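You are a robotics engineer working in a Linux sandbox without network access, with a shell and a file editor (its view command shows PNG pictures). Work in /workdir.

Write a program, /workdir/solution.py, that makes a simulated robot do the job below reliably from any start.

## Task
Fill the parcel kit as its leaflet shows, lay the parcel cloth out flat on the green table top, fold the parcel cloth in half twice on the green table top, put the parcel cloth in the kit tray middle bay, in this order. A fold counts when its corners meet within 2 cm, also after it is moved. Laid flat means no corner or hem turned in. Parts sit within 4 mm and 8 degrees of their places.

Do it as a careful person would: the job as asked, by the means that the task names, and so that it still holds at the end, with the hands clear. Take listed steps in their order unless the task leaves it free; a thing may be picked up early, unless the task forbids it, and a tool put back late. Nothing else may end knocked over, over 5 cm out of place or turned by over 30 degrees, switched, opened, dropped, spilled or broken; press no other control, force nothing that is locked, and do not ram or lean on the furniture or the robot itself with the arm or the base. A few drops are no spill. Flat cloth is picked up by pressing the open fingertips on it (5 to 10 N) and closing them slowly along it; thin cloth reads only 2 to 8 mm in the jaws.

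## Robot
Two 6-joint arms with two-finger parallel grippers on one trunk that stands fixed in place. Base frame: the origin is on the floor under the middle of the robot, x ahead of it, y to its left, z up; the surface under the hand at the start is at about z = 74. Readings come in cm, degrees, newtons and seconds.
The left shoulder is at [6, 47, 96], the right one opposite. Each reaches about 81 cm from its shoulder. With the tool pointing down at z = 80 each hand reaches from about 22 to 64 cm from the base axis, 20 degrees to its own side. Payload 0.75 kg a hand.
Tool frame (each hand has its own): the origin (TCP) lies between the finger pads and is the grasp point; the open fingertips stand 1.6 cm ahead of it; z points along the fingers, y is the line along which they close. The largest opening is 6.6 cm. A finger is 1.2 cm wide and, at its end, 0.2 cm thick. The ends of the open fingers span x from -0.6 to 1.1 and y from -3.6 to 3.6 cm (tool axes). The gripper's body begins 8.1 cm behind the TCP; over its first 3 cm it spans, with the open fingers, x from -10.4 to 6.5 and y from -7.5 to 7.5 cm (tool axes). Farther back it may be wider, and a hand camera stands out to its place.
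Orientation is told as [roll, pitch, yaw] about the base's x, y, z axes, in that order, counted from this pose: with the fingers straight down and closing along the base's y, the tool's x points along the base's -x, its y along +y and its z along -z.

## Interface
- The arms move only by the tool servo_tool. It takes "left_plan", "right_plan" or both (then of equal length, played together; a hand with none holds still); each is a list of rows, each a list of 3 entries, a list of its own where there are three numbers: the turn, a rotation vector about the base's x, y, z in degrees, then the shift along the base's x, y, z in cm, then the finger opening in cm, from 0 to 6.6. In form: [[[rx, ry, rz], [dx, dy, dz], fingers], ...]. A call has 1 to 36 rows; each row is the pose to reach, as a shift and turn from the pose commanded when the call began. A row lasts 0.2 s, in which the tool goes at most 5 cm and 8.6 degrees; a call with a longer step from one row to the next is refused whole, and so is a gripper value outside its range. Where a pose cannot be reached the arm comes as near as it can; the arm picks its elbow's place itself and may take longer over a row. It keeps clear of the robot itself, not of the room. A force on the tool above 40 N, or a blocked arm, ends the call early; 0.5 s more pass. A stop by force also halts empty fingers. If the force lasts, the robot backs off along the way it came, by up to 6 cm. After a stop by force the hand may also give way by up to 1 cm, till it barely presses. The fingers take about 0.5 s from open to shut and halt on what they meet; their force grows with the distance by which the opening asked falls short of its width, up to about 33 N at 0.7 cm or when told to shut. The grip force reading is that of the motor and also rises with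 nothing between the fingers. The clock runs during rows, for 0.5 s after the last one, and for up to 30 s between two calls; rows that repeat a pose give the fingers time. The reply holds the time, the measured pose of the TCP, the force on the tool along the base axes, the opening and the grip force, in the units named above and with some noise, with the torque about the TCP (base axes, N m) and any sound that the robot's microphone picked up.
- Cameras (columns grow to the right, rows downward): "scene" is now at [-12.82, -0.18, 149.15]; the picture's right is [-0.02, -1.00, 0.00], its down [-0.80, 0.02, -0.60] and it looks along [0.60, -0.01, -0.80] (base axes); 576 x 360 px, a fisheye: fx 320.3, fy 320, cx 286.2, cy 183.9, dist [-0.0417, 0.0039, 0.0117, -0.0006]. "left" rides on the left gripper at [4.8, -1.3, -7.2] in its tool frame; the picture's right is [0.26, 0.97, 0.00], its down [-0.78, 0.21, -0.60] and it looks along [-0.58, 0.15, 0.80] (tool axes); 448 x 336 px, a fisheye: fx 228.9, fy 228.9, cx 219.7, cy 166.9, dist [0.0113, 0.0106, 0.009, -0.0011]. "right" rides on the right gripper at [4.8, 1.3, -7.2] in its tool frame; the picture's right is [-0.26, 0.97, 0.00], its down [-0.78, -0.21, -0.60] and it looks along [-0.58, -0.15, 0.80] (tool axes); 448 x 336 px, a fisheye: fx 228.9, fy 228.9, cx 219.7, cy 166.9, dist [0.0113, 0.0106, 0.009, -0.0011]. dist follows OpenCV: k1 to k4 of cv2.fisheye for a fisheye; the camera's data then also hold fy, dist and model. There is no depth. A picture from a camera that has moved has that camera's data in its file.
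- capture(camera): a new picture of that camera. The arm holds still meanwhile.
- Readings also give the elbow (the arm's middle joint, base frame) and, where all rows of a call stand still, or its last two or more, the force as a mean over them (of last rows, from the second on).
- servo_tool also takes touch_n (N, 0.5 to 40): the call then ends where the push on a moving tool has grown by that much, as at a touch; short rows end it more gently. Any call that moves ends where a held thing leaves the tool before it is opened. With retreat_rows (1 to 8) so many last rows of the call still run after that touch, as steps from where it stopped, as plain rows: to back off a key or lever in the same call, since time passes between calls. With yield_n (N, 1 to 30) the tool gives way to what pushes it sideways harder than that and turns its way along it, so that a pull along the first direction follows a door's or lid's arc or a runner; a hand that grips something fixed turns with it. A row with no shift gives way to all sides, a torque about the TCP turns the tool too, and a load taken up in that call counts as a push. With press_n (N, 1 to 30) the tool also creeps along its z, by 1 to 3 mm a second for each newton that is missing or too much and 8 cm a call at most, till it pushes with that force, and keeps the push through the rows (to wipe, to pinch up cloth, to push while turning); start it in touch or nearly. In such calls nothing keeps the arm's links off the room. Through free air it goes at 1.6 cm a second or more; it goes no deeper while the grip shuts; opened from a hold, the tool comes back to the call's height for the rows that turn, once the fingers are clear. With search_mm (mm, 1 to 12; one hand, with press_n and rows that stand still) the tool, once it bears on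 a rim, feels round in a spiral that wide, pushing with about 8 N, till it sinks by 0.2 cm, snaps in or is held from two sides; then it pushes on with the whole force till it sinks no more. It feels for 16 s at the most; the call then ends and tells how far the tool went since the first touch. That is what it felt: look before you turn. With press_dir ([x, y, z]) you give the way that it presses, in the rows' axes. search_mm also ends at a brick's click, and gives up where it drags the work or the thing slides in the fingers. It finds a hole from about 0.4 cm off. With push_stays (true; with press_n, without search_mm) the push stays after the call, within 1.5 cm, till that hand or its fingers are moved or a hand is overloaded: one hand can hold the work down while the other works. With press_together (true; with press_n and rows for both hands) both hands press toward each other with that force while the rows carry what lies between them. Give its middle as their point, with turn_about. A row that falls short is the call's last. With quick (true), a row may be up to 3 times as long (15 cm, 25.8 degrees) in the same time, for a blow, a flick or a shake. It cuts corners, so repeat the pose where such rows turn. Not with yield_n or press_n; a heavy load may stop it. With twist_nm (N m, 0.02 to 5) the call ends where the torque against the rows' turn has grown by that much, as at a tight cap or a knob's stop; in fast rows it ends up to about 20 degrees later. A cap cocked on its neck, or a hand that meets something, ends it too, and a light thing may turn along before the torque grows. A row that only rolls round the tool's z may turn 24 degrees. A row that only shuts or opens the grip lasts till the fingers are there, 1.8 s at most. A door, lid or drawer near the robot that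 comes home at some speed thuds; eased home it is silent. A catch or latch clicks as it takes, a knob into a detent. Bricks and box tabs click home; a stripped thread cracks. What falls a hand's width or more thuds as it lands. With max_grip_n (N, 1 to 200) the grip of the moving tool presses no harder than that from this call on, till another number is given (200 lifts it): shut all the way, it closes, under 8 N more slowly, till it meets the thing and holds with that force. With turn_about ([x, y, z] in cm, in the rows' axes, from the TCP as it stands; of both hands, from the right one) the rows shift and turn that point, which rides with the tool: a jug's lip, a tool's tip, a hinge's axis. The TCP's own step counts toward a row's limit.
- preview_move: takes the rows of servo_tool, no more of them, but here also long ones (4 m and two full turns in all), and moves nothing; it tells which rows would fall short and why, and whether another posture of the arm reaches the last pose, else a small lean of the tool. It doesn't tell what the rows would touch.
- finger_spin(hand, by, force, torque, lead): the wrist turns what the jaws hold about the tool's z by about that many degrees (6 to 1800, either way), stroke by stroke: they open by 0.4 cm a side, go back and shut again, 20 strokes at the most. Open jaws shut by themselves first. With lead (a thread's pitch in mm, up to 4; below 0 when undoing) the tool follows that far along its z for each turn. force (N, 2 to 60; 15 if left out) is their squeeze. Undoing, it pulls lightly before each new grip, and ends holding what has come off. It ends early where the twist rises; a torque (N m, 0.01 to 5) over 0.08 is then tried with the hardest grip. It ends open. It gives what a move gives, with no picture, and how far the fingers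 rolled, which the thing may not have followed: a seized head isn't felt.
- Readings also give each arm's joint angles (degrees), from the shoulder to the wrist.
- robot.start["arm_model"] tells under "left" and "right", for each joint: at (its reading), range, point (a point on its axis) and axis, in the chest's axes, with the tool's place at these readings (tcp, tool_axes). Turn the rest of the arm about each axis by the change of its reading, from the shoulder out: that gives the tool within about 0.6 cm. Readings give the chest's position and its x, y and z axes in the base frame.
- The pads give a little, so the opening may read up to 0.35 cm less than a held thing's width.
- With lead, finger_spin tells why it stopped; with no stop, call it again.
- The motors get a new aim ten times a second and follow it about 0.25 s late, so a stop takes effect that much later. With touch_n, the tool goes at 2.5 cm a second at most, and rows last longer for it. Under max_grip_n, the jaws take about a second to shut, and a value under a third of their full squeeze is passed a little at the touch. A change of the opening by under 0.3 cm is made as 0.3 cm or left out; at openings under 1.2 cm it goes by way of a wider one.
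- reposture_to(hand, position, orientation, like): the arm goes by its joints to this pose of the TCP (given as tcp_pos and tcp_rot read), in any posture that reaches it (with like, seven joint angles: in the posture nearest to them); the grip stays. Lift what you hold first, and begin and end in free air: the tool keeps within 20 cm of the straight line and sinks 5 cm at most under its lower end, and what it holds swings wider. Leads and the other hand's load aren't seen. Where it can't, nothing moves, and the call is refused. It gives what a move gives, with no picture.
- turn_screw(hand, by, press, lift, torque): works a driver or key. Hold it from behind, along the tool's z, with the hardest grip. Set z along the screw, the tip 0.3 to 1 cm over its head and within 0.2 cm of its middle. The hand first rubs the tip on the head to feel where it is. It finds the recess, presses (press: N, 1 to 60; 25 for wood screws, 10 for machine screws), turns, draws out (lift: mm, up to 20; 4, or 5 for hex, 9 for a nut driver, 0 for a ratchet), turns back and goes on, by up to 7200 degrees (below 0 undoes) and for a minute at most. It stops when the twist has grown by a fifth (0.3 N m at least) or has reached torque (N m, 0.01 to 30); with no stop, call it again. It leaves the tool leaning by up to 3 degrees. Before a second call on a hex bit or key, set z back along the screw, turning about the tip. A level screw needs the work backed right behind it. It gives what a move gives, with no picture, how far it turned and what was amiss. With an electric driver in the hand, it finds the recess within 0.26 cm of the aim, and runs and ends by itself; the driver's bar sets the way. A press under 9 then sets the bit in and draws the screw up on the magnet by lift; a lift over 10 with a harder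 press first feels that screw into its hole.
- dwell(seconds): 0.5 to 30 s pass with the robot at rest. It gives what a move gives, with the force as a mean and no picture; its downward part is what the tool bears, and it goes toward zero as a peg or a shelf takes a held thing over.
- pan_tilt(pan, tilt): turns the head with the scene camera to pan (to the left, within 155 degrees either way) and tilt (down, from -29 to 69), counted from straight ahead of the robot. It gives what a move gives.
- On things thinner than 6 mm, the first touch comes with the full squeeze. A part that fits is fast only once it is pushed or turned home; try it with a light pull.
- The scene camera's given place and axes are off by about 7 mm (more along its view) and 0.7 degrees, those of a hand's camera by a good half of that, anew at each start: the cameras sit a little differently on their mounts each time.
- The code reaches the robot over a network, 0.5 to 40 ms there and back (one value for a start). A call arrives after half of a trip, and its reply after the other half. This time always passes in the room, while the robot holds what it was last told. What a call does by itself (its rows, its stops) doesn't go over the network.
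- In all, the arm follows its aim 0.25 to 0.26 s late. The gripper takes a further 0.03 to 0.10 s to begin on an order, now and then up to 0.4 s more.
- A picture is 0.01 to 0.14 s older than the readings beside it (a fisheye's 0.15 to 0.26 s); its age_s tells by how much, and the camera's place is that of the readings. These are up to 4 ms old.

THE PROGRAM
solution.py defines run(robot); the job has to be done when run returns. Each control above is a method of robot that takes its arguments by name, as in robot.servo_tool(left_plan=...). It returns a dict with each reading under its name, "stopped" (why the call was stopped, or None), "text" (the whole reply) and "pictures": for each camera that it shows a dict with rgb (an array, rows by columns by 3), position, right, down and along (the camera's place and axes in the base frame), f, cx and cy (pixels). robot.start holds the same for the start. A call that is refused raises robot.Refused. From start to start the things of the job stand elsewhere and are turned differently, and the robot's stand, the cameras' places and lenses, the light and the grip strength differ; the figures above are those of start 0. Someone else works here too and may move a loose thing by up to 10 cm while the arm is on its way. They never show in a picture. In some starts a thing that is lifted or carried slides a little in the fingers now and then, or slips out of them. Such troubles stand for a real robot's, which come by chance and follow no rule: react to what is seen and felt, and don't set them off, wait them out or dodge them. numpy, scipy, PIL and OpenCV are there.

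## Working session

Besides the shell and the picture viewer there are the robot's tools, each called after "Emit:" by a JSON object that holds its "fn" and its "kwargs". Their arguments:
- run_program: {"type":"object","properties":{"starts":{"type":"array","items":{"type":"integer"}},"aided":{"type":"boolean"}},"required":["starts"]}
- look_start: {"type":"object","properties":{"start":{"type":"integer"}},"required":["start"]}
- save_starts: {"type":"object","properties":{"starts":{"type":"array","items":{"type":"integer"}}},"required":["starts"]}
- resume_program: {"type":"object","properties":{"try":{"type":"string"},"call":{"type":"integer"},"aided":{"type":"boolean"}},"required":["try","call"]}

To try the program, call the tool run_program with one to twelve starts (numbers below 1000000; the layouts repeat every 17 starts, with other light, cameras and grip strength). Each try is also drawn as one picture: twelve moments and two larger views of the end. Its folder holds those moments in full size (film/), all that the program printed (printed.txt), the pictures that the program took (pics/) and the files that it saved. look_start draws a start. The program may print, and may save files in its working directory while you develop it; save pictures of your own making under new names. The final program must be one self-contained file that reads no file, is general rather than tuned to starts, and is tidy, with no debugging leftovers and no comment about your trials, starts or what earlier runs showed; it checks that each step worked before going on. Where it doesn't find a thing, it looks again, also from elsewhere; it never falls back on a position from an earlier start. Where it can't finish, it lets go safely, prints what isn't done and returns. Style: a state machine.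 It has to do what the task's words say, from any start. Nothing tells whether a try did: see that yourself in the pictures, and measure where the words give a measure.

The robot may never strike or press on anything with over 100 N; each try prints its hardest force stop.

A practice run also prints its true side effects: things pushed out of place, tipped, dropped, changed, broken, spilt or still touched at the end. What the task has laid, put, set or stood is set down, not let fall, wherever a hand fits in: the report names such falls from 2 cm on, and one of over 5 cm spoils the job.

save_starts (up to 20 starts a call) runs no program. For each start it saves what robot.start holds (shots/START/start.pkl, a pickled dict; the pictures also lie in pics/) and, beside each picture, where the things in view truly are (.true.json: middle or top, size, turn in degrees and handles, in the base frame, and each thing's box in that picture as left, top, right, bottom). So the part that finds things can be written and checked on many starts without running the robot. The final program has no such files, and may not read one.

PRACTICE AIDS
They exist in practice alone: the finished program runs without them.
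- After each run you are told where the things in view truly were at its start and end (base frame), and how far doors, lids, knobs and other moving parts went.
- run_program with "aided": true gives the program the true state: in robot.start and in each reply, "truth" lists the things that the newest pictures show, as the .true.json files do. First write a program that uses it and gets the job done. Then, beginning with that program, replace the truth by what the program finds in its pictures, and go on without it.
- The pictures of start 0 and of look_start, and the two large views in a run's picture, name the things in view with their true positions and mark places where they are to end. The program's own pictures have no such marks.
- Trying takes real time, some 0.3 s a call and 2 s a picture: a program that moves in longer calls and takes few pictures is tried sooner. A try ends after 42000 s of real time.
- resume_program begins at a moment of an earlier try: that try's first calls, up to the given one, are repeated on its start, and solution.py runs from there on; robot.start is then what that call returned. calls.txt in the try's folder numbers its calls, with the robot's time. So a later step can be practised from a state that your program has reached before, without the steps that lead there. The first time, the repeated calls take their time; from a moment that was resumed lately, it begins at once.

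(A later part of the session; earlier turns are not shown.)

```bash
cd /workdir && cat src/g_cloth.py
```

```text
# ---------------------------------------------------------------- handling cloth

LEANS = np.array([np.zeros(3)] + [angle * axis for angle in (12, 24, 36, 48) for axis in ring(12)])
LEANED = np.array([rot(lean) for lean in LEANS])


def trailing(end, away, length, drag, slack=0.0):
    """Stops that lay hanging cloth down so that it trails from just short of end in the direction away.

    It hangs taut all the way, so its tail is dragged a little; any slack is piled up halfway along.
    """
    laid, dragged, piled = np.array([[-0.12, 0.04, 0.16, 0.33, 0.55, 0.78, 0.92], [0, 0.25, 0.6, 0.7, 0.8, 0.9, 0.97],
                                     [1, 1, 1, 1, 0, 0, 0]])[..., None]
    length -= slack
    return (end + (length * (1 - laid.clip(0)) ** 1.7 + drag * (1 - dragged)) * away
            + (length * (1 - laid) + slack * piled + 0.7) * Z)


def upright_yaw(T):
    return heading(swing(T[:3, 2], -Z) @ T[:3, 1]) - 90


def contact(T):
    """The point of the shut fingertips that bears on the table at this pose, in the tool's axes."""
    return PAD - 0.85 * np.clip(T[..., 2, :1] / 0.2, -1, 1) * X


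class Grab:
    """A pinch: the open fingertips stand about a point, and the hand moves on by its draw while they shut.

    They close along a heading, give or take the slack; the heel raises the finger on the heading's side.
    The cloth is then carried through the stops (places for the fingertips, with the hand's spins about
    the vertical) to the landing, a pinch that is undone.
    """

    def __init__(self, point, closing, opening, draw=np.zeros(3), slack=0, heel=0.0):
        self.point, self.closing, self.opening, self.draw, self.slack = point, closing, opening, draw, slack
        self.heel = rot(heel * turn(2, closing - 90)[:, 0])
        self.stops, self.spins, self.leans, self.landing = (), (), np.zeros(3), None

    @property
    def shut(self):
        return self.point + self.draw

    def attitudes(self, yaw):
        """The orientations of the tool that serve at this yaw, and their costs."""
        pitches = np.arange(-48, 49, 4)
        return self.heel @ tool(yaw, pitches), (pitches / 28) ** 2

    def widen(self, by):
        """Opens it wider, on the side to which the hand draws; tells how far that moves the shut fingers."""
        by = min(by, OPEN - self.opening)
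        shift = by / 2 * unit(self.draw)
        self.point, self.draw, self.opening = self.point + shift, self.draw + shift, self.opening + by
        return 2 * shift


class Ear:
    """A corner whose edges run along and across, with a line that leads into the cloth from so far inside them."""

    def __init__(self, tip, along, across, angle, margins):
        self.tip, self.along, self.across = tip, along, across
        self.start = tip + np.dot(margins, (along, across))
        self.way = turn(2, angle)[:2, 0] @ (along, across)

    def at(self, depth):
        return self.start + depth * self.way

    def pinch(self, opening, heel=0.0):
        """Gathers the ear towards the inner finger, which stands still."""
        return Grab(self.at(opening / 2), heading(self.way), opening, opening / 2 * self.way, heel=heel)


class Hands:
    """Pinches cloth with one hand or both, carries it and lays it down."""

    def __init__(self, rig, cloth):
        self.rig, self.cloth = rig, cloth

    @property
    def holding(self):
        return [arm for arm in self.rig.arms if arm.grip == 0 and not arm.load and arm.width > 0.07]

    # ------------------------------------------------------------ planning

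    def stances(self, arm, point, yaw, lean=np.zeros(3)):
        """Poses and costs for holding the fingertips at a point, if possible with this lean."""
        R = LEANED @ rot(lean) @ tool(yaw)
        poses = pose(point - R @ PAD, R)
        return poses, (norm(LEANS) / 30) ** 2 + self.rig.effort(arm, poses, poses, 1.5, [self.cloth])

    def footings(self, arm, grab, yaw):
        """For each yaw about this one: that yaw, and poses and costs for the shut fingers."""
        for off in range(-grab.slack, grab.slack + 1, 15):
            R, costs = grab.attitudes(yaw + off)
            poses = pose(grab.point, R) @ pose(-contact(R))
            poses[:, 2, 3] += grab.point[2] - lowest_tip(poses, grab.opening)
            efforts = self.rig.effort(arm, poses, shifted(poses, 5 * Z), grab.opening, [self.cloth])
            if grab.draw.any():
                poses = shifted(poses, grab.draw)
                efforts = np.maximum(efforts, self.rig.effort(arm, poses, poses, 1.5, [self.cloth]))
            yield yaw + off, poses, costs + (off / 25) ** 2 + efforts

    def pinches(self, arm, grab):
        return [entry for flip in (-90, 90) for entry in self.footings(arm, grab, grab.closing + flip)
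                if np.isfinite(entry[2]).any()]

    def landings(self, arm, grab, yaw):
        """Poses and costs for undoing this pinch, for a hand that comes with about this yaw."""
        _, poses, costs = zip(*self.footings(arm, grab, yaw + wrap(grab.closing + 90 - yaw, 180)))
        return np.concatenate(poses), np.concatenate(costs)

    def ease(self, arm, grab):
        return min((costs.min() for _, _, costs in self.pinches(arm, grab)), default=np.inf)

    def courses(self, arm, grab):
        """For each yaw at which the hand can pinch: the poses and costs at the pinch, each stop and the landing."""
        for yaw, poses, costs in self.pinches(arm, grab):
            last = [self.landings(arm, grab.landing, yaw + grab.spins[-1])] if grab.landing else []
            course = [(poses, costs)]
            for stop, spin, lean in zip(grab.stops, grab.spins, np.broadcast_to(grab.leans, (len(grab.stops), 3))):
                if all(np.isfinite(costs).any() for _, costs in course + last):
                    course.append(self.stances(arm, stop, yaw + spin, lean))
            if all(np.isfinite(costs).any() for _, costs in course + last):
                yield course + last

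    def together(self, choices, before):
        """The cheapest cost and poses, one of each hand's choices, that keep the hands apart."""
        ranked = []
        for arm, (poses, costs) in choices.items():
            if before:
                jumps = np.abs(arm.ik(poses)[0] - arm.ik(before[arm])[0]).max(1)
                costs = np.where(jumps < 150, costs + norm(poses[:, :3, 2] - before[arm][:3, 2]), np.inf)
            best = np.argsort(costs)[:min(28, np.isfinite(costs).sum())]
            centres, radii = arm.balls(poses[best], 2.5)
            ranked.append([(costs[k], poses[k], (own, radii)) for k, own in zip(best, centres)])
        for entries in sorted(itertools.product(*ranked), key=lambda entries: sum(e[0] for e in entries)):
            if len(entries) == 1 or apart(entries[0][2], entries[1][2]) > 2.0:
                return sum(e[0] for e in entries), {arm: e[1] for arm, e in zip(choices, entries)}
        return np.inf, None

    def plan(self, grabs):
        """The cost, and the hands' poses at the pinch, each stop and the landing."""
        def least(courses):
            return sum(costs.min() * (0.2 if k else 1) for course in courses for k, (_, costs) in enumerate(course))

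        best = (np.inf, None)
        options = itertools.product(*(list(self.courses(arm, grab)) for arm, grab in grabs.items()))
        for courses in sorted(options, key=least)[:25]:
            total, plan = 0, []
            for choices in zip(*courses):
                if max(total, least(courses)) < best[0]:
                    cost, poses = self.together(dict(zip(grabs, choices)), plan and plan[-1])
                    total += cost * (0.2 if plan else 1)
                    plan.append(poses)
            if len(plan) == len(courses[0]) and total < best[0]:
                best = (total, plan)
        return best

    def onward(self, stops, landings=None):
        """The poses that take the hands on through these stops, and to their landings; None if there are none."""
        yaws = {arm: upright_yaw(arm.tcp) for arm in stops}
        steps = [{arm: self.stances(arm, point, yaws[arm]) for arm, point in zip(stops, points)}
                 for points in zip(*stops.values())]
        if landings:
            steps.append({arm: self.landings(arm, grab, yaws[arm]) for arm, grab in landings.items()})
        plan = [{arm: arm.tcp for arm in stops}]
        for choices in steps:
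            plan.append(self.together(choices, plan[-1])[1])
            if not plan[-1]:
                return None
        return plan[1:]

    # ------------------------------------------------------------ moving

    def staging(self, arm, T, away):
        """A pose in free air, farther from the other hand, from which the tool glides to T."""
        poses = np.array([shifted(T, 1.5 * away + back * unit(arm.shoulder - pos(T)) + up * Z)
                          for back, up in ((5, 3), (5, 8), (2.5, 8), (0, 8))] + [T])
        ways = np.array([shifted(T, share * (pos(poses) - pos(T))) for share in (1, 0.7, 0.4)])
        gaps = self.rig.clearance(arm, ways.reshape(-1, 4, 4), alone=True).reshape(3, -1) + [[0], [0.5], [1]]
        return poses[np.where(arm.ik(poses)[1] > 0, np.minimum(gaps.min(0), 2.0), -np.inf).argmax()]

    def hover(self, poses, openings):
        """Brings the hands over these poses, and parks a hand that has none."""
        for arm, opening in openings.items():
            arm.grip = opening
        above = {arm: shifted(T, 5 * Z) for arm, T in poses.items()}
        goals = {arm: arm.park for arm in self.rig.arms if norm(pos(arm.tcp) - pos(arm.park)) > 3} | above
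        crowded = len(above) == 2 and apart(*(arm.balls(T, OPEN) for arm, T in above.items())) < 7
        if crowded:
            middle = np.mean([pos(T) for T in above.values()], 0)
            goals = {arm: self.staging(arm, T, unit(pos(T) - middle)) for arm, T in above.items()}
        self.rig.go_all(goals)
        if crowded:
            self.rig.glide({arm: [T] for arm, T in above.items()})

    def press(self, poses, force):
        """Presses the fingertips down at these poses; gives the poses at which they bear."""
        def push(poses):
            self.rig.must({arm: np.array([arm.pressing(arm.ik(T)[0], share * force) for share in (0, 0.4, 0.8, 1)])
                           for arm, T in poses.items()}, free=False, cloth="pressed")

        self.rig.glide({arm: [shifted(T, 0.3 * Z)] for arm, T in poses.items()}, 0.6, free=False, cloth="held")
        push(poses)
        gaps = {arm: arm.tcp[2, 3] - T[2, 3] for arm, T in poses.items()}
        others = {arm: shifted(poses[arm], (gap - 0.1 * (gap > 0)) * Z) for arm, gap in gaps.items() if abs(gap - 0.05) > 0.25}
        if others:
            push(others)
        log('pressed', [(pos(a.tcp) - pos(T), a.force, a.tcp[2, 1] * 57, a.tcp[2, 0] * 57) for a, T in poses.items()])  # DBG
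        return poses | others

    def stroke(self, poses, moves, openings, force):
        """Presses the fingertips down and draws them along, while they slowly go to these openings."""
        poses = self.press(poses, force)
        rows = int(max(abs(openings[arm] - arm.width) for arm in poses) / 0.35) + 1
        shares = np.linspace(0, 1, rows + 1)[1:, None]
        paths = {arm: np.array([arm.pressing(q, force) for q in arm.ik(shifted(T, shares * moves[arm]))[0]])
                 for arm, T in poses.items()}
        self.rig.must(paths, free=False, openings=openings, cloth="pressed", max_grip_n=200)
        log('stroked', [(pos(a.tcp) - pos(T) - moves[a], a.force, a.width) for a, T in poses.items()])  # DBG

    def lift(self, arms, height):
        """Raises the fingertips to this height, whether or not the pleats stay in them."""
        self.rig.glide({arm: [shifted(arm.tcp, (TABLE + height - lowest_tip(arm.tcp)) * Z)] for arm in arms},
                       0.9, free=False, cloth="held")

    def take(self, grabs, poses, least, force=9):
        """Pinches until each hand holds cloth of at least its given thickness."""
        for attempt in range(4):
            starts = {arm: shifted(T, -grabs[arm].draw) for arm, T in poses.items()}
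            self.rig.glide({arm: [shifted(T, Z)] for arm, T in starts.items()})
            self.stroke(starts, {arm: grabs[arm].draw for arm in poses}, dict.fromkeys(poses, 0), force + attempt)
            self.lift(poses, 2.0)
            log('lifted', attempt, [(a.name, grabs[a].opening, a.width) for a in poses]); dbg.shots(self, 'pinched')  # DBG
            poses = {arm: T for arm, T in poses.items() if arm.width < (least[arm] if attempt < 2 else 0.07)}
            if not poses:
                return
            if any(grabs[arm].draw.any() for arm in poses):
                self.undo(grabs, poses)
            poses = {arm: shifted(T, grabs[arm].widen(0.5)) for arm, T in poses.items()}
            self.rig.fingers({arm: grabs[arm].opening for arm in poses})
        raise Retry("a pinch caught no cloth")

    def carry(self, plan, step=2.0, free=False):
        if not plan:
            raise Retry("the hands cannot carry the cloth that way")
        self.rig.glide({arm: [poses[arm] for poses in plan] for arm in plan[0]}, step, free=free, cloth="held")
        if len(self.holding) < len(plan[0]):
            raise Retry("the cloth has left the fingers")

    def stretch(self, poses):
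        """Draws the hands apart along y until the cloth holds them back; tells how far apart they are then."""
        left, right = self.rig.arms
        for _ in range(22):
            poses = {left: shifted(poses[left], 0.8 * Y), right: shifted(poses[right], -0.8 * Y)}
            self.carry([poses], 1.0)
            span = norm(apply(left.tcp, PAD) - apply(right.tcp, PAD))
            if (poses[left] - poses[right] - left.tcp + right.tcp)[1, 3] > 0.6 or span > 41:
                break
        return span

    def undo(self, grabs, poses):
        """Opens the fingers while they press, which smooths the cloth between them."""
        self.stroke(poses, {arm: -grabs[arm].draw for arm in poses}, {arm: grabs[arm].opening for arm in poses}, 6)
        self.lift(poses, 1.8)

    def lay(self, grabs, plan):
        """Carries the cloth along the plan, undoes the pinches at its end, and draws the hands back."""
        self.carry(plan and plan[:-1] + [{arm: shifted(T, up * Z) for arm, T in plan[-1].items()} for up in (2.4, 0.9)], 1.7)
        dbg.shots(self, 'landing')  # DBG
        self.undo(grabs, plan[-1])
        self.rig.glide({arm: [shifted(arm.tcp, 7 * Z)] for arm in grabs})

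    def loosen(self, moves, opening):
        """Opens the fingers a little where they stand, and draws the hands out of the cloth by these moves."""
        self.rig.fingers(dict.fromkeys(moves, opening), step=0.9)
        dbg.shots(self, 'opened')  # DBG
        self.rig.glide({arm: [shifted(arm.tcp, move), shifted(arm.tcp, move + 7 * Z)] for arm, move in moves.items()},
                       1.4, free=False, cloth="held")

    def release(self, arms):
        self.rig.fingers({arm: 4.0 for arm in arms}, step=1.5)
        self.rig.glide({arm: [shifted(arm.tcp, 2 * Z), shifted(arm.tcp, 9 * Z)] for arm in arms}, 1.8)
```

```bash
cd /workdir && cat src/h_cloth.py
```

```text
# ---------------------------------------------------------------- laying out, folding and stowing the cloth

class Cloth:
    """Spreads the cloth by its corners, folds it twice, and lays it in the tray.

    It is folded from far to near, then from right to left, so its four corners end at the near left.
    """

    SIZES = ((SHORT, LONG), (LONG, SHORT / 2), (LONG / 2, SHORT / 2))
    BACKS, SIDES = (X, -Y), (Y, -X)
    DUTIES = ("the cloth is not laid flat", "its first fold is not made", "its second fold is not made",
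              "it is not in the middle bay")

    def __init__(self, rig, finder):
        self.rig, self.finder = rig, finder
        self.hands = Hands(rig, finder.cloth)
        self.outline = self.expected = None
        self.lengthwise = self.tail = self.opposite = None
        self.rounds = self.folds = self.misses = self.stage = 0

    @property
    def board(self):
        """Where the leaflet begins, behind the place for the cloth."""
        return apply(self.finder.leaflet.T, [[0, -LEAFLET.WIDTH / 2, 0], [0, 8, 0]])[:, 0].min()

    @property
    def wall(self):
        """Where the tray begins, to the right of the place for the cloth."""
        return apply(self.finder.tray.T, TRAY.pieces()[0])[:, 1].max()

    # ------------------------------------------------------------ looking

    def picture(self, arm=None):
        view = self.rig.picture(arm)
        for thing in (self.finder.leaflet, self.finder.tray):
            for piece in thing.shape.pieces():
                view.hide(apply(thing.T, piece), 2)
        dbg.view(self, view)  # DBG
        return view

    def seen(self, *views):
        return Outline(views, self.finder.front)

    def look(self):
        """Looks at the cloth from both sides, and again wherever its border was hidden."""
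        rig, finder = self.rig, self.finder
        points, self.expected = self.expected, None
        for arm in rig.arms:
            arm.grip = OPEN
        if points is None:
            rig.park(*rig.arms)
            finder.overview()
            points = self.seen(self.picture()).rim[::10]
        middle, views = points.mean(0), []
        wanted = {arm: points[np.sign(arm.shoulder[1]) * (points - middle)[:, 1] > -3] for arm in rig.arms}
        for distance in (36, 30, 38):
            goals = {arm: rig.viewpoint(arm, on_table((own.min(0) + own.max(0)) / 2), distance,
                                        pitches=(-15, -30, -45, 0), points=on_table(own)) for arm, own in wanted.items()}
            goals = {arm: T for arm, T in goals.items() if T is not None}
            crowded = len(goals) == 2 and apart(*(arm.balls(T, OPEN) for arm, T in goals.items())) < 4
            for group in [{arm: T} for arm, T in goals.items()] if crowded else [goals]:
                rig.go_all(({rig.other(arm): rig.other(arm).park for arm in group} if crowded else {}) | group)
                views += [self.picture(arm) for arm in group]
            scene = self.picture()
            self.outline = self.seen(scene, *views)
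            hidden = self.outline.rim[~self.outline.sure]
            if len(hidden) < 12:
                break
            hidden = hidden[norm(hidden - hidden[len(hidden) // 2]) < 15]
            wanted = {min(rig.arms, key=lambda arm: norm(arm.shoulder[:2] - hidden.mean(0))): hidden}
        finder.cloth.shape, finder.cloth.T = Heap(self.outline.chart, self.outline.mask), np.eye(4)
        dbg.outline(self, [scene] + views)  # DBG

    def approach(self, grabs, poses):
        """Brings the hands over their pinches, makes sure that the cloth still lies as it did, and gives what they see."""
        self.hands.hover({arm: shifted(T, -grabs[arm].draw) for arm, T in poses.items()},
                         {arm: grab.opening for arm, grab in grabs.items()})
        now = self.seen(*map(self.picture, grabs))
        inner = cv2.erode(np.uint8(self.outline.mask), np.ones((7, 7))) > 0
        gone = (inner & (now.seen > 0) & (now.values < 0.2)).sum() * Outline.STEP ** 2
        log('gone', gone)  # DBG
        if gone > 15:
            raise Retry("the cloth has been moved")
        return now

    def left_behind(self, arm, ear):
        """Whether a layer still lies at an ear that this hand has lifted."""
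        view = self.picture(arm)
        points = ear.start + mesh(np.linspace(-0.5, 2, 8), np.linspace(-0.5, 2, 8)) @ (ear.along, ear.across)
        share = (sample(view.covered(), view.pixel(points)) * view.sees(points)).mean()
        log('behind', share, view.sees(points).mean()); dbg.shots(self, 'peek'); share = dbg.behind(ear.tip, self.folds, share)  # DBG
        return share > 0.3

    def inspect(self):
        """Tells the step that the cloth is ready for."""
        self.look()
        margins = ((1.2, 2.4), (2.2, 3.5), (2.8, 3.5))[self.folds]
        fault = self.outline.fault(self.SIZES[self.folds], *margins, self.folds == 0)
        if fault and self.folds and dbg.V.get('go on'): log('FAULT', fault); fault = None  # DBG
        if fault:
            print(f"the cloth is not {'folded well' if self.folds else 'flat'} yet: {fault}")
            self.folds = self.misses = 0
        self.stage = 0 if fault else self.folds + 1
        return "spread" if fault else "fold" if self.folds < 2 else "stow"

    # ------------------------------------------------------------ spreading

    def pairs(self):
        """Pairs of corners, the most promising first."""
        found = []
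        for a, b in itertools.combinations(self.outline.corners()[:7], 2):
            line = b.point - a.point
            value = (0.12 + a.score) * (0.12 + b.score)
            for corner, way in ((a, line), (b, -line)):
                sure, off = min(1, corner.score / 0.4), abs(wrap(corner.inward - heading(way)))
                value *= 1 - sure + sure * (0.15 + 1.5 * np.exp(-((off - 50) / 22) ** 2))
            if self.outline.hem(a.point, b.point) > 0.85 and norm(line) > 22:
                value *= 4 if norm(line) > 36 else 2.5
            if self.lengthwise is not None and abs(wrap(heading(line) - self.lengthwise, 180)) < 20:
                value *= 3
            if self.opposite is not None:
                held = sum(norm(self.opposite - c.point).min() < 8 for c in (a, b))
                value *= 0.05 if held != 1 else 4 if norm(line) > 35 else 1
            if self.tail is not None:
                value *= 1.5 ** sum((c.point - self.outline.middle) @ self.tail > 4 for c in (a, b))
            if 17 < norm(line) < LONG + 2.5:
                found.append((value, a, b))
        return sorted(found, key=lambda entry: -entry[0])

    @staticmethod
    def corner_grab(corner):
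        return Grab(corner.point + 2.3 * turn(2, corner.inward)[:, 0], corner.inward + 90, 4.4,
                    slack=30 if corner.score > 0.2 else 45)

    def lift_plan(self, corners):
        """The grabs that bring two corners up side by side, and to which side the cloth will trail from them."""
        left, right = self.rig.arms
        grabs = {arm: self.corner_grab(corner) for arm, corner in corners.items()}
        line, middle = grabs[left].point - grabs[right].point, (grabs[left].point + grabs[right].point) / 2
        body = sum(c.score * turn(2, c.inward)[:, 0] for c in corners.values()) + 0.02 * (self.outline.middle - middle)
        sense, swivel = np.sign(np.cross(body, line)[2]), wrap(90 - heading(line))
        shares = np.array([0, 0.33, 0.66, 1])
        centres = middle + shares[:, None] * (on_table((36, 6)) - middle) + (7 + 25 * shares[:, None]) * Z
        for arm, side in ((left, 1), (right, -1)):
            spin = np.clip(wrap(90 - 90 * sense - 45 * side * sense - corners[arm].inward - swivel), -50, 50)
            grabs[arm].stops = [*(centres + side * 0.46 * turn(2, shares * swivel) @ line),
                                on_table((35 - 12 * sense, 9 + 18 * side), 1)]
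            grabs[arm].spins = np.r_[shares, 1] * (swivel + spin)
        return grabs, sense

    def choose(self):
        """The best pair of corners that the hands can take: grabs, plan and side; None if there is none."""
        left, right = self.rig.arms
        pairs, ease, options = self.pairs(), {}, []
        for value, a, b in pairs:
            for corners in ({left: a, right: b}, {left: b, right: a}):
                for key in corners.items():
                    if key not in ease:
                        ease[key] = self.hands.ease(key[0], self.corner_grab(key[1]))
                if unit(corners[left].point - corners[right].point)[1] > -0.45 and value > 0.18 * pairs[0][0]:
                    options.append((sum(ease[key] for key in corners.items()) / 4 - np.log(value), corners))
        for cost, corners in sorted(options, key=lambda entry: entry[0])[:4]:
            if np.isfinite(cost):
                grabs, sense = self.lift_plan(corners)
                effort, plan = self.hands.plan(grabs)
                log('pair', cost, effort, sense, [(a.name, c.point[:2], c.inward, c.score) for a, c in corners.items()])  # DBG
                if plan:
                    return grabs, plan, sense
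        return None

    def hang(self, tips):
        """How far the cloth hangs down between the hands."""
        view, drops = self.picture(), np.arange(45, 15, -0.5)
        points = np.linspace(*tips, 15)[:, None] - drops[:, None] * Z
        covered = (sample(view.covered(), view.pixel(points)) * view.sees(points)).mean(0) > 0.25
        log('hang', drops[covered.argmax()], covered.any())  # DBG
        return np.clip(drops[covered.argmax()] - 1 if covered.any() else SHORT - 3, 24, LONG - 3)

    def spread(self):
        """Lifts two corners, stretches the cloth between them and lays it down trailing."""
        hands = self.hands
        self.rounds += 1
        choice = self.choose()
        if not choice or self.rounds % 8 == 0:
            return "fetch"
        grabs, plan, sense = choice
        self.approach(grabs, plan[0])
        hands.take(grabs, plan[0], dict.fromkeys(grabs, 0.12))
        self.finder.cloth.T = None
        hands.carry(plan[1:-1], 2.5)
        self.lay_out(hands.stretch(plan[-2]), sense)
        return "inspect"

    def lay_out(self, span, sense):
        """Lays down the cloth that hangs between the hands, trailing from them along x with this sense."""
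        rig, hands, front = self.rig, self.hands, self.finder.front
        sides = dict(zip(rig.arms, (Y, -Y)))
        long_side = 32.5 < span < 40
        length = SHORT - 3 if span < 40 else 23.0
        if span <= 32.5:
            hands.carry(hands.onward({arm: [on_table((35, 4), 44) + span / 2 * side] for arm, side in sides.items()}), 2.5)
            length = self.hang([apply(arm.tcp, PAD) for arm in rig.arms])
        depth = min(length + 3, SHORT)
        least = front + (1.3 if front < 20 else 2.5)
        near = np.clip(self.board - SHORT - 4.4, least, max(23, least)) + (SHORT - depth) / 2
        drag = np.clip(self.board + 2 - near - depth if sense > 0 else near - 17.8, 2.5, 5)
        for back, aside in itertools.product((0, 1.5, 3.5), (0, -2.5, 3)):
            middle = on_table((near + depth / 2, max(9.3 if span > 32.5 else 6, self.wall + 8 + span / 2) + aside))
            end = middle - sense * (depth / 2 - 3 - back) * X
            way = trailing(end, sense * X, length, drag, length + 3 - depth)
            draws = {arm: 1.5 * (sense * X - side) for arm, side in sides.items()}
            landings = {arm: Grab(end + span / 2 * side - draws[arm], upright_yaw(arm.tcp) + 90, 4.6, draws[arm], 30)
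                        for arm, side in sides.items()}
            plan = hands.onward({arm: way + span / 2 * side for arm, side in sides.items()}, landings)
            if plan:
                break
        log('lay', span, sense, near, length, back, aside, plan and list(plan[-1].values()))  # DBG
        hands.lay(landings, plan)
        self.tail, self.opposite = sense * X, end + np.outer((0.5, -0.5), span * Y) if span >= 40 else None
        self.lengthwise = 90 if long_side else 0 if length > 35 and span > 22 else None
        self.expect(middle, X * depth, Y * max(span + 6, 34))

    def expect(self, middle, one, other):
        """Notes a rectangle as the place where the cloth should now be."""
        shares = mesh(*[np.linspace(-0.54, 0.54, 7)] * 2)
        points = (middle + shares[np.abs(shares).max(1) > 0.5] @ (one, other))[:, :2]
        self.expected = np.maximum(points, (self.finder.front + 0.8, -np.inf))

    def fetch(self):
        """Brings the cloth within reach of both hands, or shakes it up, by taking it with one."""
        rig, hands, options = self.rig, self.hands, []
        middle, shake = self.outline.middle, self.rounds % 8 == 0
        for corner, arm in itertools.product(self.outline.corners()[:7], rig.arms):
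            grab = self.corner_grab(corner)
            lead = unit(on_table((36, 3)) - middle)
            end = on_table((36, 3), 1) + 9 * lead
            grab.stops = [grab.point + 6 * Z, *([on_table((33, 3 - 8 * arm.sign), 44)] * shake), end + 6 * Z, end]
            grab.spins = np.zeros(len(grab.stops))
            options.append((hands.ease(arm, grab) / 3 - 3 * unit(corner.point - middle) @ lead - corner.score, arm, grab))
        for _, arm, grab in sorted(options, key=lambda entry: entry[0])[:6]:
            plan = hands.plan({arm: grab})[1]
            if plan:
                log('fetch', arm.name, grab.point, grab.stops[-1])  # DBG
                self.approach({arm: grab}, plan[0])
                hands.take({arm: grab}, plan[0], {arm: 0.12})
                self.finder.cloth.T = self.lengthwise = self.tail = self.opposite = None
                hands.carry(plan[1:], 2.5)
                hands.release([arm])
                return "inspect"
        raise Retry("no hand reaches the cloth")

    def put_down(self):
        """After a mishap: lowers what the hands still hold onto the middle of the table, and frees them."""
        rig, hands = self.rig, self.hands
        arms, self.expected = hands.holding, None
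        for arm in rig.arms:
            if arm not in arms:
                rig.fingers({arm: max(arm.width, 3.0)})
                rig.rise(arm)
        if len(arms) == 1:
            rig.park(rig.other(arms[0]))
        tips = np.array([apply(arm.tcp, PAD) for arm in arms])
        if arms and (tips[:, 2].max() > TABLE + 4 or tips[:, 1].max() < self.wall):
            middle, height = tips.mean(0), tips[:, 2].max() - TABLE
            offsets = (tips - middle) * (1, 1, 0)
            offsets *= 15 / max(15, norm(offsets[0]))
            lifts = [on_table(middle, 36), on_table((38, 2), 36)] * int(middle[1] < self.wall + 5)
            for x, y in ((29, 6), (33, 9), (27, 0), (36, 3)):
                way = np.array((lifts or [on_table((42, y), min(height, 36))])
                               + [on_table((x + 7, y), min(height, 36) / 2 + 1), on_table((x, y), 1)])
                plan = hands.onward({arm: way + offset for arm, offset in zip(arms, offsets)})
                if plan:
                    hands.carry(plan)
                    break
            self.lengthwise = self.tail = self.opposite = None
        if arms:
            hands.release(arms)

    # ------------------------------------------------------------ folding

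    def crease_grabs(self, ends, tips, away):
        """The grabs that lift the cloth by the crease between its ends, and trail its hems to the place for their tips."""
        across, layers = unit(ends[0] - ends[1]), self.folds + 1
        opening, inset = ((5.5, 2.8), (6.4, 1.3))[self.folds]
        hang = (self.SIZES[self.folds][0] - opening) / 2
        side = np.cross(Z, away) * np.sign(np.cross(Z, away) @ across)
        swivel, half = wrap(heading(side) - heading(across)), norm(ends[0] - ends[1]) / 2 - inset
        way = trailing(tips - (hang + 0.5) * away, away, hang, 5) + 0.3 * layers * Z
        middle = ends.mean(0) + dbg.V.get('bias', (0.33, 0.95))[self.folds] * turn(2, -swivel) @ away
        grabs = {}
        for arm, sense in zip(self.rig.arms, (1, -1)):
            grab = grabs[arm] = Grab(middle + sense * half * across, heading(across) + 90, opening)
            last = tips - (hang + 0.5) * away + 0.7 * layers * Z
            grab.stops = np.vstack([grab.point + (hang + 5) * Z, np.vstack([way, last]) + sense * half * side])
            grab.spins = swivel * np.r_[0, np.ones(len(way) + 1)]
        return grabs

    def crease_ways(self):
        """Ways to fold by the crease, the best first: its ends, the place for the hems' tips, and the way they point."""
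        quad = self.outline.quad()
        middles = (quad + np.roll(quad, -1, 0)) / 2
        ends = min((middles[::2], middles[1::2]), key=lambda ends: abs(norm(ends[0] - ends[1]) - self.SIZES[self.folds][1]))
        ends = ends[np.argsort(-ends @ self.SIDES[self.folds])]
        for x, y in itertools.product((0, 1.5, -1.5), (0, -2.5)):
            yield ends, on_table((max(28, self.finder.front + 5.5) + x, dbg.V.get('strip', 12) + y)), -X

    def fold(self):
        """Pinches the cloth at both ends of the crease, lifts it so that it hangs double, and lays it down trailing."""
        hands = self.hands
        for ends, tips, away in self.crease_ways():
            grabs = self.crease_grabs(ends, tips, away)
            cost, plan = hands.plan(grabs)
            log('fold way', ends[:, :2].round(1).tolist(), tips[:2], cost)  # DBG
            if plan:
                break
        else:
            print("the hands do not reach the crease")
            self.folds = 0
            return "spread"
        self.approach(grabs, plan[0])
        dbg.status('before fold')  # DBG
        hands.take(grabs, plan[0], dict.fromkeys(grabs, (0.12, 0.29)[self.folds]), 9 + self.folds)
        self.finder.cloth.T = None
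        hands.carry(plan[1:3], 2.0)
        self.rig.call("dwell", seconds=0.5)
        dbg.shots(self, 'hanging')  # DBG
        hands.carry(plan[3:], 1.5)
        dbg.shots(self, 'landing')  # DBG
        hands.loosen(dict.fromkeys(grabs, 2.5 * (Z - away)), 3.0)
        length, width = self.SIZES[self.folds]
        self.expect(tips - length / 4 * away, length / 2 * away, width * np.cross(Z, away))
        self.folds, self.misses = self.folds + 1, 0
        return "inspect"

    def put_back(self, grabs, poses):
        """Undoes pinches that have left a layer behind."""
        print("a layer of the cloth was left behind")
        self.hands.lay(grabs, [poses])
        self.expected, self.misses = self.outline.rim[::10], self.misses + 1
        return "inspect"

    # ------------------------------------------------------------ stowing

    def stow(self):
        """Takes the packet with one finger on its four corners, which keeps them together, and trails it into the bay."""
        rig, hands, finder, arm = self.rig, self.hands, self.finder, self.rig.right
        quad = self.outline.quad()
        finder.follow(finder.tray, rig.picture())
        k = (quad @ sum(self.BACKS)).argmin()
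        corner, middle = quad[k], quad.mean(0)
        across, along = unit(np.array(sorted((quad[k - 1] - corner, quad[k - 3] - corner), key=norm)))
        angles = (40, 15, 70)
        options = []
        for number, sense in itertools.product(range(len(angles)), (1, -1)):
            ear = Ear(corner, along, across, angles[(self.misses + number) % len(angles)], (1.6, 1.6))
            grab = ear.pinch(OPEN, 6)
            swivel = wrap(heading(sense * finder.tray.T[:, 0]) - heading(along))
            R, away = turn(2, swivel), unit(middle - grab.shut)
            hang = ((quad - ear.at(OPEN)) @ away).max()
            place = apply(finder.tray.T, (TRAY.FLOOR + 0.2) * Z) + R @ (grab.point - middle)
            grab.landing = Grab(place, grab.closing + swivel, OPEN, R @ grab.draw)
            way = trailing(grab.landing.shut, R @ away, hang, 4)
            high = [on_table(point, hang + 14) for point in (middle, (middle + way[0]) / 2, way[0])]
            grab.stops = np.array([grab.shut + 6 * away + 8 * Z, grab.shut + 7 * away + (hang + 5) * Z, *high, *way])
            grab.spins = swivel * np.r_[0, 0, 0.2, 0.6, np.ones(len(way) + 1)]
            cost, plan = hands.plan({arm: grab})
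            log('stow way', number, sense, cost)  # DBG
            options.append((cost + 6 * number + abs(swivel) / 180, plan, {arm: grab}, ear))
        _, plan, grabs, ear = min(options, key=lambda entry: entry[0])
        if not plan:
            raise Retry("the right hand cannot take the packet to the tray")
        log('stow', corner, grabs[arm].point, grabs[arm].closing, [plan[0][arm], plan[-1][arm]])  # DBG
        self.approach(grabs, plan[0])
        hands.take(grabs, plan[0], {arm: 0.4}, 12)
        hands.carry(plan[1:2])
        if self.left_behind(arm, ear):
            return self.put_back(grabs, plan[0])
        finder.cloth.T = None
        hands.carry(plan[2:7])
        dbg.shots(self, 'hanging')  # DBG
        hands.lay({arm: grabs[arm].landing}, plan[7:])
        return "check"

    def check(self):
        """Looks whether the packet lies in the middle bay, inside its walls."""
        rig, tray = self.rig, self.finder.tray
        floor = apply(tray.T, mesh(np.linspace(-7, 7, 15), np.linspace(-5, 5, 11), [TRAY.FLOOR + 1]))
        walls = apply(tray.T, TRAY.lines[np.abs(TRAY.lines[:, 1]) < 10, :3])
        goal = rig.viewpoint(rig.right, pos(tray.T), 28, pitches=(-30, -15, -45, 0), points=walls)
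        if goal is not None:
            rig.go(rig.right, goal)
        view = rig.picture(rig.right)
        filled, covered = ((sample(view.share("cloth", "white", "tinted"), view.pixel(points)) > 0.5)[view.sees(points)]
                           for points in (floor, walls))
        log('check', filled.sum(), len(filled), covered.sum(), len(covered)); dbg.view(self, view, 'check'); dbg.status('stowed')  # DBG
        if filled.sum() < 0.4 * len(filled) + 1:
            raise Retry("the packet is not in the middle bay")
        self.stage = len(self.DUTIES)
        return "finish"
```

```bash
cd /workdir && cat dev/e9_tail.py; cat src/z_job.py
```

```text
def V(k, d=None): return dbg.V.get(k, d)
def quick(c, name, arms=None):
    "one hand picture and the true tips"
    for a in arms or [c.rig.left]: dbg.view(c, c.rig.picture(a), name)
    dbg.view(c, c.rig.picture(), name) if V('scene', 1) else 0
    C = dbg.own(); D = norm(C[:, None] - C); H = norm(C[:, None, :2] - C[:, :2])
    near = [(a.name[0], k, (apply(inv(a.tcp), C[k]) - PAD).round(1).tolist()) for a in c.rig.arms for k in range(4) if norm(C[k] - apply(a.tcp, PAD)) < 5.5]
    log('XP', name, 'spread %.1f (3d %.1f)' % (H.max(), D.max()), 'rel', (C - np.r_[C[:, :2].mean(0), TABLE]).round(1).tolist(), 'mean', C.mean(0)[:2], 'tool', near)
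    return C
def flipped(c):
    rig, hands = c.rig, c.hands; L, R = arms = rig.arms; C, ids, near, far, u, across = strip(c); w = V('w', 5.3)
    ears = end_ears(C, ids[0], near[0], far[0], u, across); ws = (w, V('w2', w)); y = V('y', 8)
    grabs = {a: e.pinch(k, V('heel', 2.5)) for a, e, k in zip(arms, ears, ws)}; gl = grabs[L]
    ear = ((gl.shut - on_table(C[ids[0]])) @ u).min(); side = ((on_table(C[ids[0]]) - gl.shut) @ across).mean()
    for g in grabs.values():
        t = g.shut + u * (y - g.shut[1]); way = [(-22.5, 22), (-18.5, 19), (-9, 13), (-3, 5.5)]
        g.stops = np.vstack([g.shut + 3 * u + 6 * Z, t + np.array(way) @ (u, Z), t + 1.5 * Z]); g.spins = np.zeros(6)
    cost, plan = hands.plan(grabs); log('fold2 way', cost, 'ear', ear, 'side', side)
    c.approach(grabs, plan[0]); hands.take(grabs, plan[0], dict.fromkeys(grabs, 0.07), V('force', 9)); quick(c, 'taken'); c.finder.cloth.T = None
    hands.carry(plan[1:-1], V('speed', 2.2)); C = quick(c, 'aim')
    spread = (apply(R.tcp, PAD) - apply(L.tcp, PAD)) * (1, 1, 0); h = V('h', 1.5)
    goal = on_table(C[ids[1]].mean(0) - (ear + V('extra', 1.0)) * u - (side - 0.4) * across, h); lean = V('lean', 0) * np.cross(Z, u)
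    gs = {}
    for k, a in enumerate(arms): gs[a] = [goal + k * spread + 1.5 * Z, goal + k * spread]
    plan = hands.onward(gs)
    if V('lean'):
        for P, p in zip(plan, gs[L]): Rm = rot(lean) @ P[L][:3, :3]; P[L] = pose(p - Rm @ PAD, Rm)
    hands.carry(plan, 1.0); quick(c, 'landed')
    o = V('open', 2.4); move = V('follow', 1.0) * o / 2 * u
    rig.glide({a: [shifted(a.tcp, move + 0.5 * Z * (V('lean', 0) > 0))] for a in arms}, 0.3, free=False, cloth='held', openings=dict.fromkeys(arms, o))
    rig.glide({a: [shifted(a.tcp, V('out', 1.0) * u + 3 * Z), shifted(a.tcp, V('out', 1.0) * u + 8 * Z)] for a in arms}, 1.5, free=False, cloth='held'); C = quick(c, 'folded')
    if V('wipe'):
        m = on_table(C[ids[0]].mean(0)) + 1.8 * across; back = V('wipe')
        G = Grab(m - (back - 3.3) * u, heading(u), OPEN, -3.3 * u, heel=V('wheel', 1.0)); cost, plan = hands.plan({L: G}); log('wipe', cost)
        rig.glide({R: [shifted(R.tcp, -10 * Y + 4 * Z)]}, 2.5)
        rig.glide({L: [shifted(plan[0][L], 3.5 * Z)]}, 1.5, openings={L: 0.9})
        hands.stroke({L: shifted(plan[0][L], 0.4 * Z)}, {L: 2.85 * u}, {L: OPEN}, V('wforce', 5)); rig.glide({L: [shifted(L.tcp, 8 * Z)]}, 1.5, free=False, cloth='held'); C = quick(c, 'wiped')
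    c.expect(on_table(C.mean(0)) - 9 * u + 7 * across, 22 * u, 15 * across)
def crease(c):
    "lift the strip by its middle; the left half ends on top"
    rig, hands = c.rig, c.hands; L, R = rig.arms; C, ids, near, far, u, across = strip(c); w = V('w', 6.4)
    P = on_table(C); mn = P.mean(0); mf = np.mean(far, 0); mf = mf + ((mn - mf) @ u) * u * V('square', 0)
    b = V('bias2', 0.6) * u; hang = (LONG - w) / 2
    points = {getattr(rig, V('arm', 'left')): (mn + mf) / 2 + b + V('off', 0) * across} if V('hands') == 1 else {L: mn + b + 1.9 * across, R: mf + b - 1.4 * across}
    grabs = {}; m = np.mean(list(points.values()), 0); ye = V('y', -4)
    for a, p in points.items():
        g = grabs[a] = Grab(p, heading(u), w); end = p + (ye - m[1]) * u + 0.6 * Z; way = trailing(end, u, hang, V('drag', 4))
        g.stops = np.vstack([p + (hang + 5) * Z, way, end + 0.9 * Z]); g.spins = np.zeros(9)
        g.leans = V('lean', 0) * np.cross(Z, -u) * np.r_[0, np.zeros(4) + V('early', 0), 0.5, 1, 1, 1][:, None]
    cost, plan = hands.plan(grabs); log('crease way', cost, [list(P.values()) for P in (plan[0], plan[-1])])
    c.approach(grabs, plan[0]); hands.take(grabs, plan[0], dict.fromkeys(grabs, 0.07), V('force', 10)); quick(c, 'taken', list(grabs)); c.finder.cloth.T = None
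    hands.carry(plan[1:3], 2.0); rig.call('dwell', seconds=0.5); quick(c, 'hanging', list(grabs)[:1])
    hands.carry(plan[3:], 1.5); quick(c, 'landed', list(grabs)[:1])
    rig.glide({a: [shifted(a.tcp, 0.4 * Z)] for a in grabs}, 0.1, free=False, cloth='held', openings=dict.fromkeys(grabs, 3.0))
    rig.glide({a: [shifted(a.tcp, 2.5 * (Z - u)), shifted(a.tcp, 9 * Z - 2.5 * u)] for a in grabs}, 1.5, free=False, cloth='held'); C = quick(c, 'folded', list(grabs)[:1])
    c.expect(on_table(C.mean(0)) - 9 * u + 7 * across, 22 * u, 15 * across)
def fold2(job):
    {'flip': flipped, 'crease': crease}[V('fold2')](job.cloth); job.cloth.folds = 2
    return 'inspect' if V('stow') else 'done'
def wipe(c, arm, m, u, back, height=0.0, name='wiped'):
    rig, hands = c.rig, c.hands; w = min(OPEN, back + 0.6)
    G = Grab(m - (back - w / 2) * u + height * Z, heading(u), w, -w / 2 * u, heel=V('wheel', 1.0)); cost, plan = hands.plan({arm: G}); log('wipe', cost)
    if not plan: return
    rig.glide({arm: [shifted(plan[0][arm], 4.5 * Z)]}, 1.5, openings={arm: 0.9})
    hands.stroke({arm: plan[0][arm]}, {arm: (w - 0.9) / 2 * u}, {arm: w}, V('wforce', 5)); rig.glide({arm: [shifted(arm.tcp, 8 * Z)]}, 1.5, free=False, cloth='held'); quick(c, name, [arm])
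def stow(job):
    c = job.cloth; rig, hands, finder, arm = c.rig, c.hands, c.finder, c.rig.right; quad = c.outline.quad(); C = on_table(dbg.own())
    k = norm(quad - C.mean(0)).argmin(); corner, middle = quad[k], quad.mean(0); sides = sorted((quad[k - 1] - corner, quad[k - 3] - corner), key=norm)
    across, along = unit(np.array(sides)); angle = V('angle', 38); w = V('sw', 4.8); options = []
    ear = Ear(corner, along, across, angle, V('margins', (-0.1, -0.1))); log('XP tips in ear', (np.stack([(C - ear.start) @ ear.way, (C - ear.start) @ np.cross(Z, ear.way)], 1)).round(1).tolist())
    for sense in (1, -1):
        grab = ear.pinch(w, V('sheel', 4)); swivel = wrap(heading(sense * finder.tray.T[:, 0]) - heading(along)); R, away = turn(2, swivel), unit(middle - grab.shut)
        twist = wrap(heading(away) - grab.closing); hang = ((quad - grab.shut) @ away).max()
        end = apply(finder.tray.T, (TRAY.FLOOR + 0.2) * Z) + R @ (grab.shut - middle - V('ahead', -0.5) * away); way = trailing(end, R @ away, hang, V('sdrag', 1.0))
        high = [on_table(p, hang + 14) for p in (middle, (middle + way[0]) / 2, way[0])]
        grab.stops = np.array([grab.shut + 4 * away + 8 * Z, grab.shut + 8 * away + (hang + 5) * Z, *high, *way, end + V('sh', 1.3) * Z])
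        grab.spins = swivel * np.r_[0, 0, 0.2, 0.6, np.ones(len(way) + 2)] + twist * np.r_[0.4, np.ones(6), 0.9, 0.7, 0.6, 0.3, 0.1, 0]
        grab.leans = V('slean', 30) * np.cross(Z, -R @ ear.way) * np.r_[np.zeros(7), 0.2, 0.5, 0.8, 1, 1, 1][:, None]
        cost, plan = hands.plan({arm: grab}); log('stow way', sense, cost); options.append((cost + abs(swivel) / 180 + 3 * (R @ away)[0], plan, {arm: grab}, R @ ear.way, end))
    _, plan, grabs, way, end = min(options, key=lambda entry: entry[0])
    if not plan: log('XP no stow plan'); return 'done'
    log('XP stow', [plan[0][arm], plan[7][arm], plan[-1][arm]], 'tray', finder.tray.T); c.approach(grabs, plan[0])
    hands.take(grabs, plan[0], {arm: 0.07}, V('sforce', 11)); quick(c, 's-taken', [arm]); finder.cloth.T = None
    hands.carry(plan[1:6], 2.6); quick(c, 's-hanging', [arm]); hands.carry(plan[6:], 1.6); quick(c, 's-landed', [arm])
    rig.glide({arm: [shifted(arm.tcp, 0.4 * Z - 0.5 * way)]}, 0.15, free=False, cloth='held', openings={arm: 2.4}); T = backed(arm.tcp, 3.5)
    rig.glide({arm: [T, shifted(T, 6 * Z)]}, 1.5, free=False, cloth='held'); C = quick(c, 'stowed', [arm])
    if V('swipe'): wipe(c, arm, on_table(C.mean(0)) + V('sside', 0) * np.cross(Z, way), -way, V('swipe'), 0.85, 's-wiped')
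    return 'done'
def pat(c, arm, point, closing, name='patted'):
    rig, hands = c.rig, c.hands; cost, plan = hands.plan({arm: Grab(point, closing, 0.9, slack=45)}); log('pat way', cost)
    if not plan: return
    rig.glide({arm: [shifted(plan[0][arm], 4.5 * Z)]}, 1.5, openings={arm: 0.9}); hands.press(plan[0], V('pforce', 6))
    rig.glide({arm: [shifted(arm.tcp, 8 * Z)]}, 1.5, free=False, cloth='held'); quick(c, name, [arm])
def stow_across(job):
    c = job.cloth; rig, hands, finder, arm = c.rig, c.hands, c.finder, c.rig.right; quad = c.outline.quad(); C = on_table(dbg.own())
    k = norm(quad - C.mean(0)).argmin(); corner, middle = quad[k], quad.mean(0); sides = sorted((quad[k - 1] - corner, quad[k - 3] - corner), key=norm)
    across, along = unit(np.array(sides)); w = V('sw', 6.4); options = []; way = unit(along + across); point = corner + V('d', 3.8) * way
    log('XP tips from pinch', (np.stack([(C - point) @ way, (C - point) @ np.cross(Z, way)], 1)).round(1).tolist())
    for sense in (1, -1):
        grab = Grab(point, heading(way) + 90, w); swivel = wrap(heading(sense * finder.tray.T[:, 0]) - heading(along)); R, away = turn(2, swivel), unit(middle - point)
        hang = ((quad - point) @ away).max()
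        end = apply(finder.tray.T, (TRAY.FLOOR + 0.2) * Z) + R @ (point - middle - V('ahead', -0.8) * away); path = trailing(end, R @ away, hang, V('sdrag', 1.0))
        high = [on_table(p, hang + 13) for p in (middle, (middle + path[0]) / 2, path[0])]
        grab.stops = np.array([point + 4 * away + 8 * Z, point + 8 * away + (hang + 5) * Z, *high, *path, end + V('sh', 0.5) * Z])
        grab.spins = swivel * np.r_[0, 0, 0.2, 0.6, np.ones(len(path) + 2)]
        grab.leans = V('slean', 0) * np.cross(Z, -R @ way) * np.r_[np.zeros(7), 0.2, 0.5, 0.8, 1, 1, 1][:, None]
        cost, plan = hands.plan({arm: grab}); log('stow way', sense, cost); options.append((cost + abs(swivel) / 180 + 3 * (R @ away)[0], plan, {arm: grab}, R @ way, end))
    _, plan, grabs, way, end = min(options, key=lambda entry: entry[0])
    if not plan: log('XP no stow plan'); return 'done'
    log('XP stow', [plan[0][arm], plan[7][arm], plan[-1][arm]], 'tray', finder.tray.T); c.approach(grabs, plan[0])
    hands.take(grabs, plan[0], {arm: 0.07}, V('sforce', 9)); quick(c, 's-taken', [arm]); finder.cloth.T = None
    hands.carry(plan[1:6], 2.6); quick(c, 's-hanging', [arm]); hands.carry(plan[6:], 1.6); quick(c, 's-landed', [arm])
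    rig.glide({arm: [shifted(arm.tcp, 0.1 * Z)]}, 0.03, free=False, cloth='held', openings={arm: V('sopen', 4.0)}); T = backed(arm.tcp, 3.5)
    rig.glide({arm: [T, shifted(T, 6 * Z)]}, 1.5, free=False, cloth='held'); C = quick(c, 'stowed', [arm])
    if V('pat'): pat(c, arm, on_table(C.mean(0), 0.85) + V('pat') * way, heading(way))
    return 'done'
stow_tips = stow
def stow(job): return {'tips': stow_tips, 'across': stow_across}[V('stow')](job)
def run(robot):
    q = json.load(open('/workdir/dev/queue.json')); json.dump(q[1:], open('/workdir/dev/queue.json', 'w')); drive(robot, dict(q[0], shots=0), 85)
# ---------------------------------------------------------------- the job

class Job:
    """The state machine. Each state gives the name of the next one."""

    PATIENCE = {"kit": 20, "cloth": 46}

    def __init__(self, robot):
        self.rig = Rig(robot)
        self.finder = Finder(self.rig)
        self.kit = Kit(self.rig, self.finder)
        self.cloth = Cloth(self.rig, self.finder)
        self.calibrated = False
        self.views = []

    @property
    def carrier(self):
        return next((arm for arm in self.rig.arms[::-1] if arm.load), None)

    @property
    def progress(self):
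        return sum(slot.thing is not None for slot in self.kit.slots) + self.cloth.stage

    def wake(self):
        rig = self.rig
        rig.call("pan_tilt", pan=-3, tilt=52)
        rig.must({arm: arm.line(arm.tcp, pose(pos(arm.tcp) * (0, 1, 0) + (28, 0, 106), DOWN)) for arm in rig.arms})
        rig.park(*rig.arms)
        return "calibrate"

    def calibrate(self):
        self.finder.overview()
        snap('scene', self.finder.scene)  # DBG
        self.views = self.finder.calibrate()
        self.calibrated = True
        return "survey"

    def survey(self):
        self.finder.look_around(self.views)
        for t in self.finder.parts: log(t.shape.name, t.T, dbg.truth(t) if t.T is not None else '')  # DBG
        self.views = []
        return "take"

    def take(self):
        return self.kit.take() if self.kit.slot else "inspect"

    def pass_on(self):
        self.kit.pass_block()
        return "seat"

    def set_down(self):
        self.kit.set_down(self.carrier)
        return "take"

    def seat(self):
        self.kit.seat()
        return "take"

    def inspect(self):
        return self.cloth.inspect()

    def spread(self):
        return self.cloth.spread()

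    def fetch(self):
        return self.cloth.fetch()

    def fold(self):
        return self.cloth.fold()

    def stow(self):
        return self.cloth.stow()

    def check(self):
        return self.cloth.check()

    def regain(self):
        """Lays down whatever of the cloth the hands still hold."""
        self.cloth.put_down()
        return "inspect"

    def recover(self):
        """Frees the hands, looks at everything anew, and goes back to the step that is due."""
        rig, finder, kit = self.rig, self.finder, self.kit
        for arm in rig.arms[::-1]:
            if arm.load and not holds(arm, arm.load.shape):
                if rig.other(arm).load is None:
                    arm.load.T = arm.tcp @ arm.held
                    finder.lose(arm.load)
                arm.load = None
        if rig.left.load and rig.right.load:
            kit.let_go(rig.left, OPEN, 8)
        for arm in rig.arms:
            if not arm.load and arm.grip < 1:
                rig.fingers({arm: OPEN})
            rig.rise(arm)
        if not self.calibrated:
            rig.park(*rig.arms)
            return "calibrate"
        if not self.carrier:
            kit.check_slot()
        rig.park(*rig.arms)
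        tray = finder.tray.T
        finder.refresh(finder.overview())
        snap('recover', finder.scene)  # DBG
        if not self.carrier:
            finder.look_around([finder.scene], (False, True), finder.trace)
            return "take"
        arm, thing = self.carrier, self.carrier.load
        moved = norm(pos(finder.tray.T) - pos(tray)) > 1
        crowded = kit.staging(arm, thing, arm.held, kit.free_spots(thing))[1] is None
        if thing.standing and thing.shape is kit.slot.shape and (moved or crowded):
            return "seat" if arm is rig.right else "pass on" if isinstance(thing.shape, Block) else "set down"
        return "set down"

    def give_up(self):
        """Puts down what the hands hold, and tells what is left to do."""
        left = [f"the {slot.shape.name} is not in its place" for slot in self.kit.slots if not slot.thing]
        print("Not done:", "; ".join(left + list(Cloth.DUTIES[self.cloth.stage:])))
        for arm in self.rig.arms[::-1]:
            if arm.load:
                self.kit.abandon(arm)
        if not self.kit.slot:
            self.cloth.put_down()
        return "finish"

    def finish(self):
        for arm in self.rig.arms:
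            self.rig.rise(arm)
        self.rig.park(*self.rig.arms)
        return "done"

    STATES = {"wake": wake, "calibrate": calibrate, "survey": survey, "take": take, "pass on": pass_on,
              "set down": set_down, "seat": seat, "recover": recover, "inspect": inspect, "spread": spread,
              "fetch": fetch, "fold": fold, "stow": stow, "check": check, "regain": regain,
              "give up": give_up, "finish": finish}

    def run(self, state="wake"):
        best, idle = self.progress, 0
        while state != "done":
            dbg.mark(self, state, globals())  # DBG
            try:
                state = self.STATES[state](self)
            except Retry as problem:
                print(f"{state}: {problem}")
                log('RETRY', problem)  # DBG
                state = {"give up": "finish", "finish": "done"}.get(state, "recover" if self.kit.slot else "regain")
            best, idle = max(best, self.progress), 0 if self.progress > best else idle + 1
            if idle >= self.PATIENCE["kit" if self.kit.slot else "cloth"] and state not in ("finish", "done"):
                state = "give up"


def run(robot):
    if (again := dbg.resumed(robot, globals())): return again[0].run(again[1])  # DBG
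    Job(robot).run()
```

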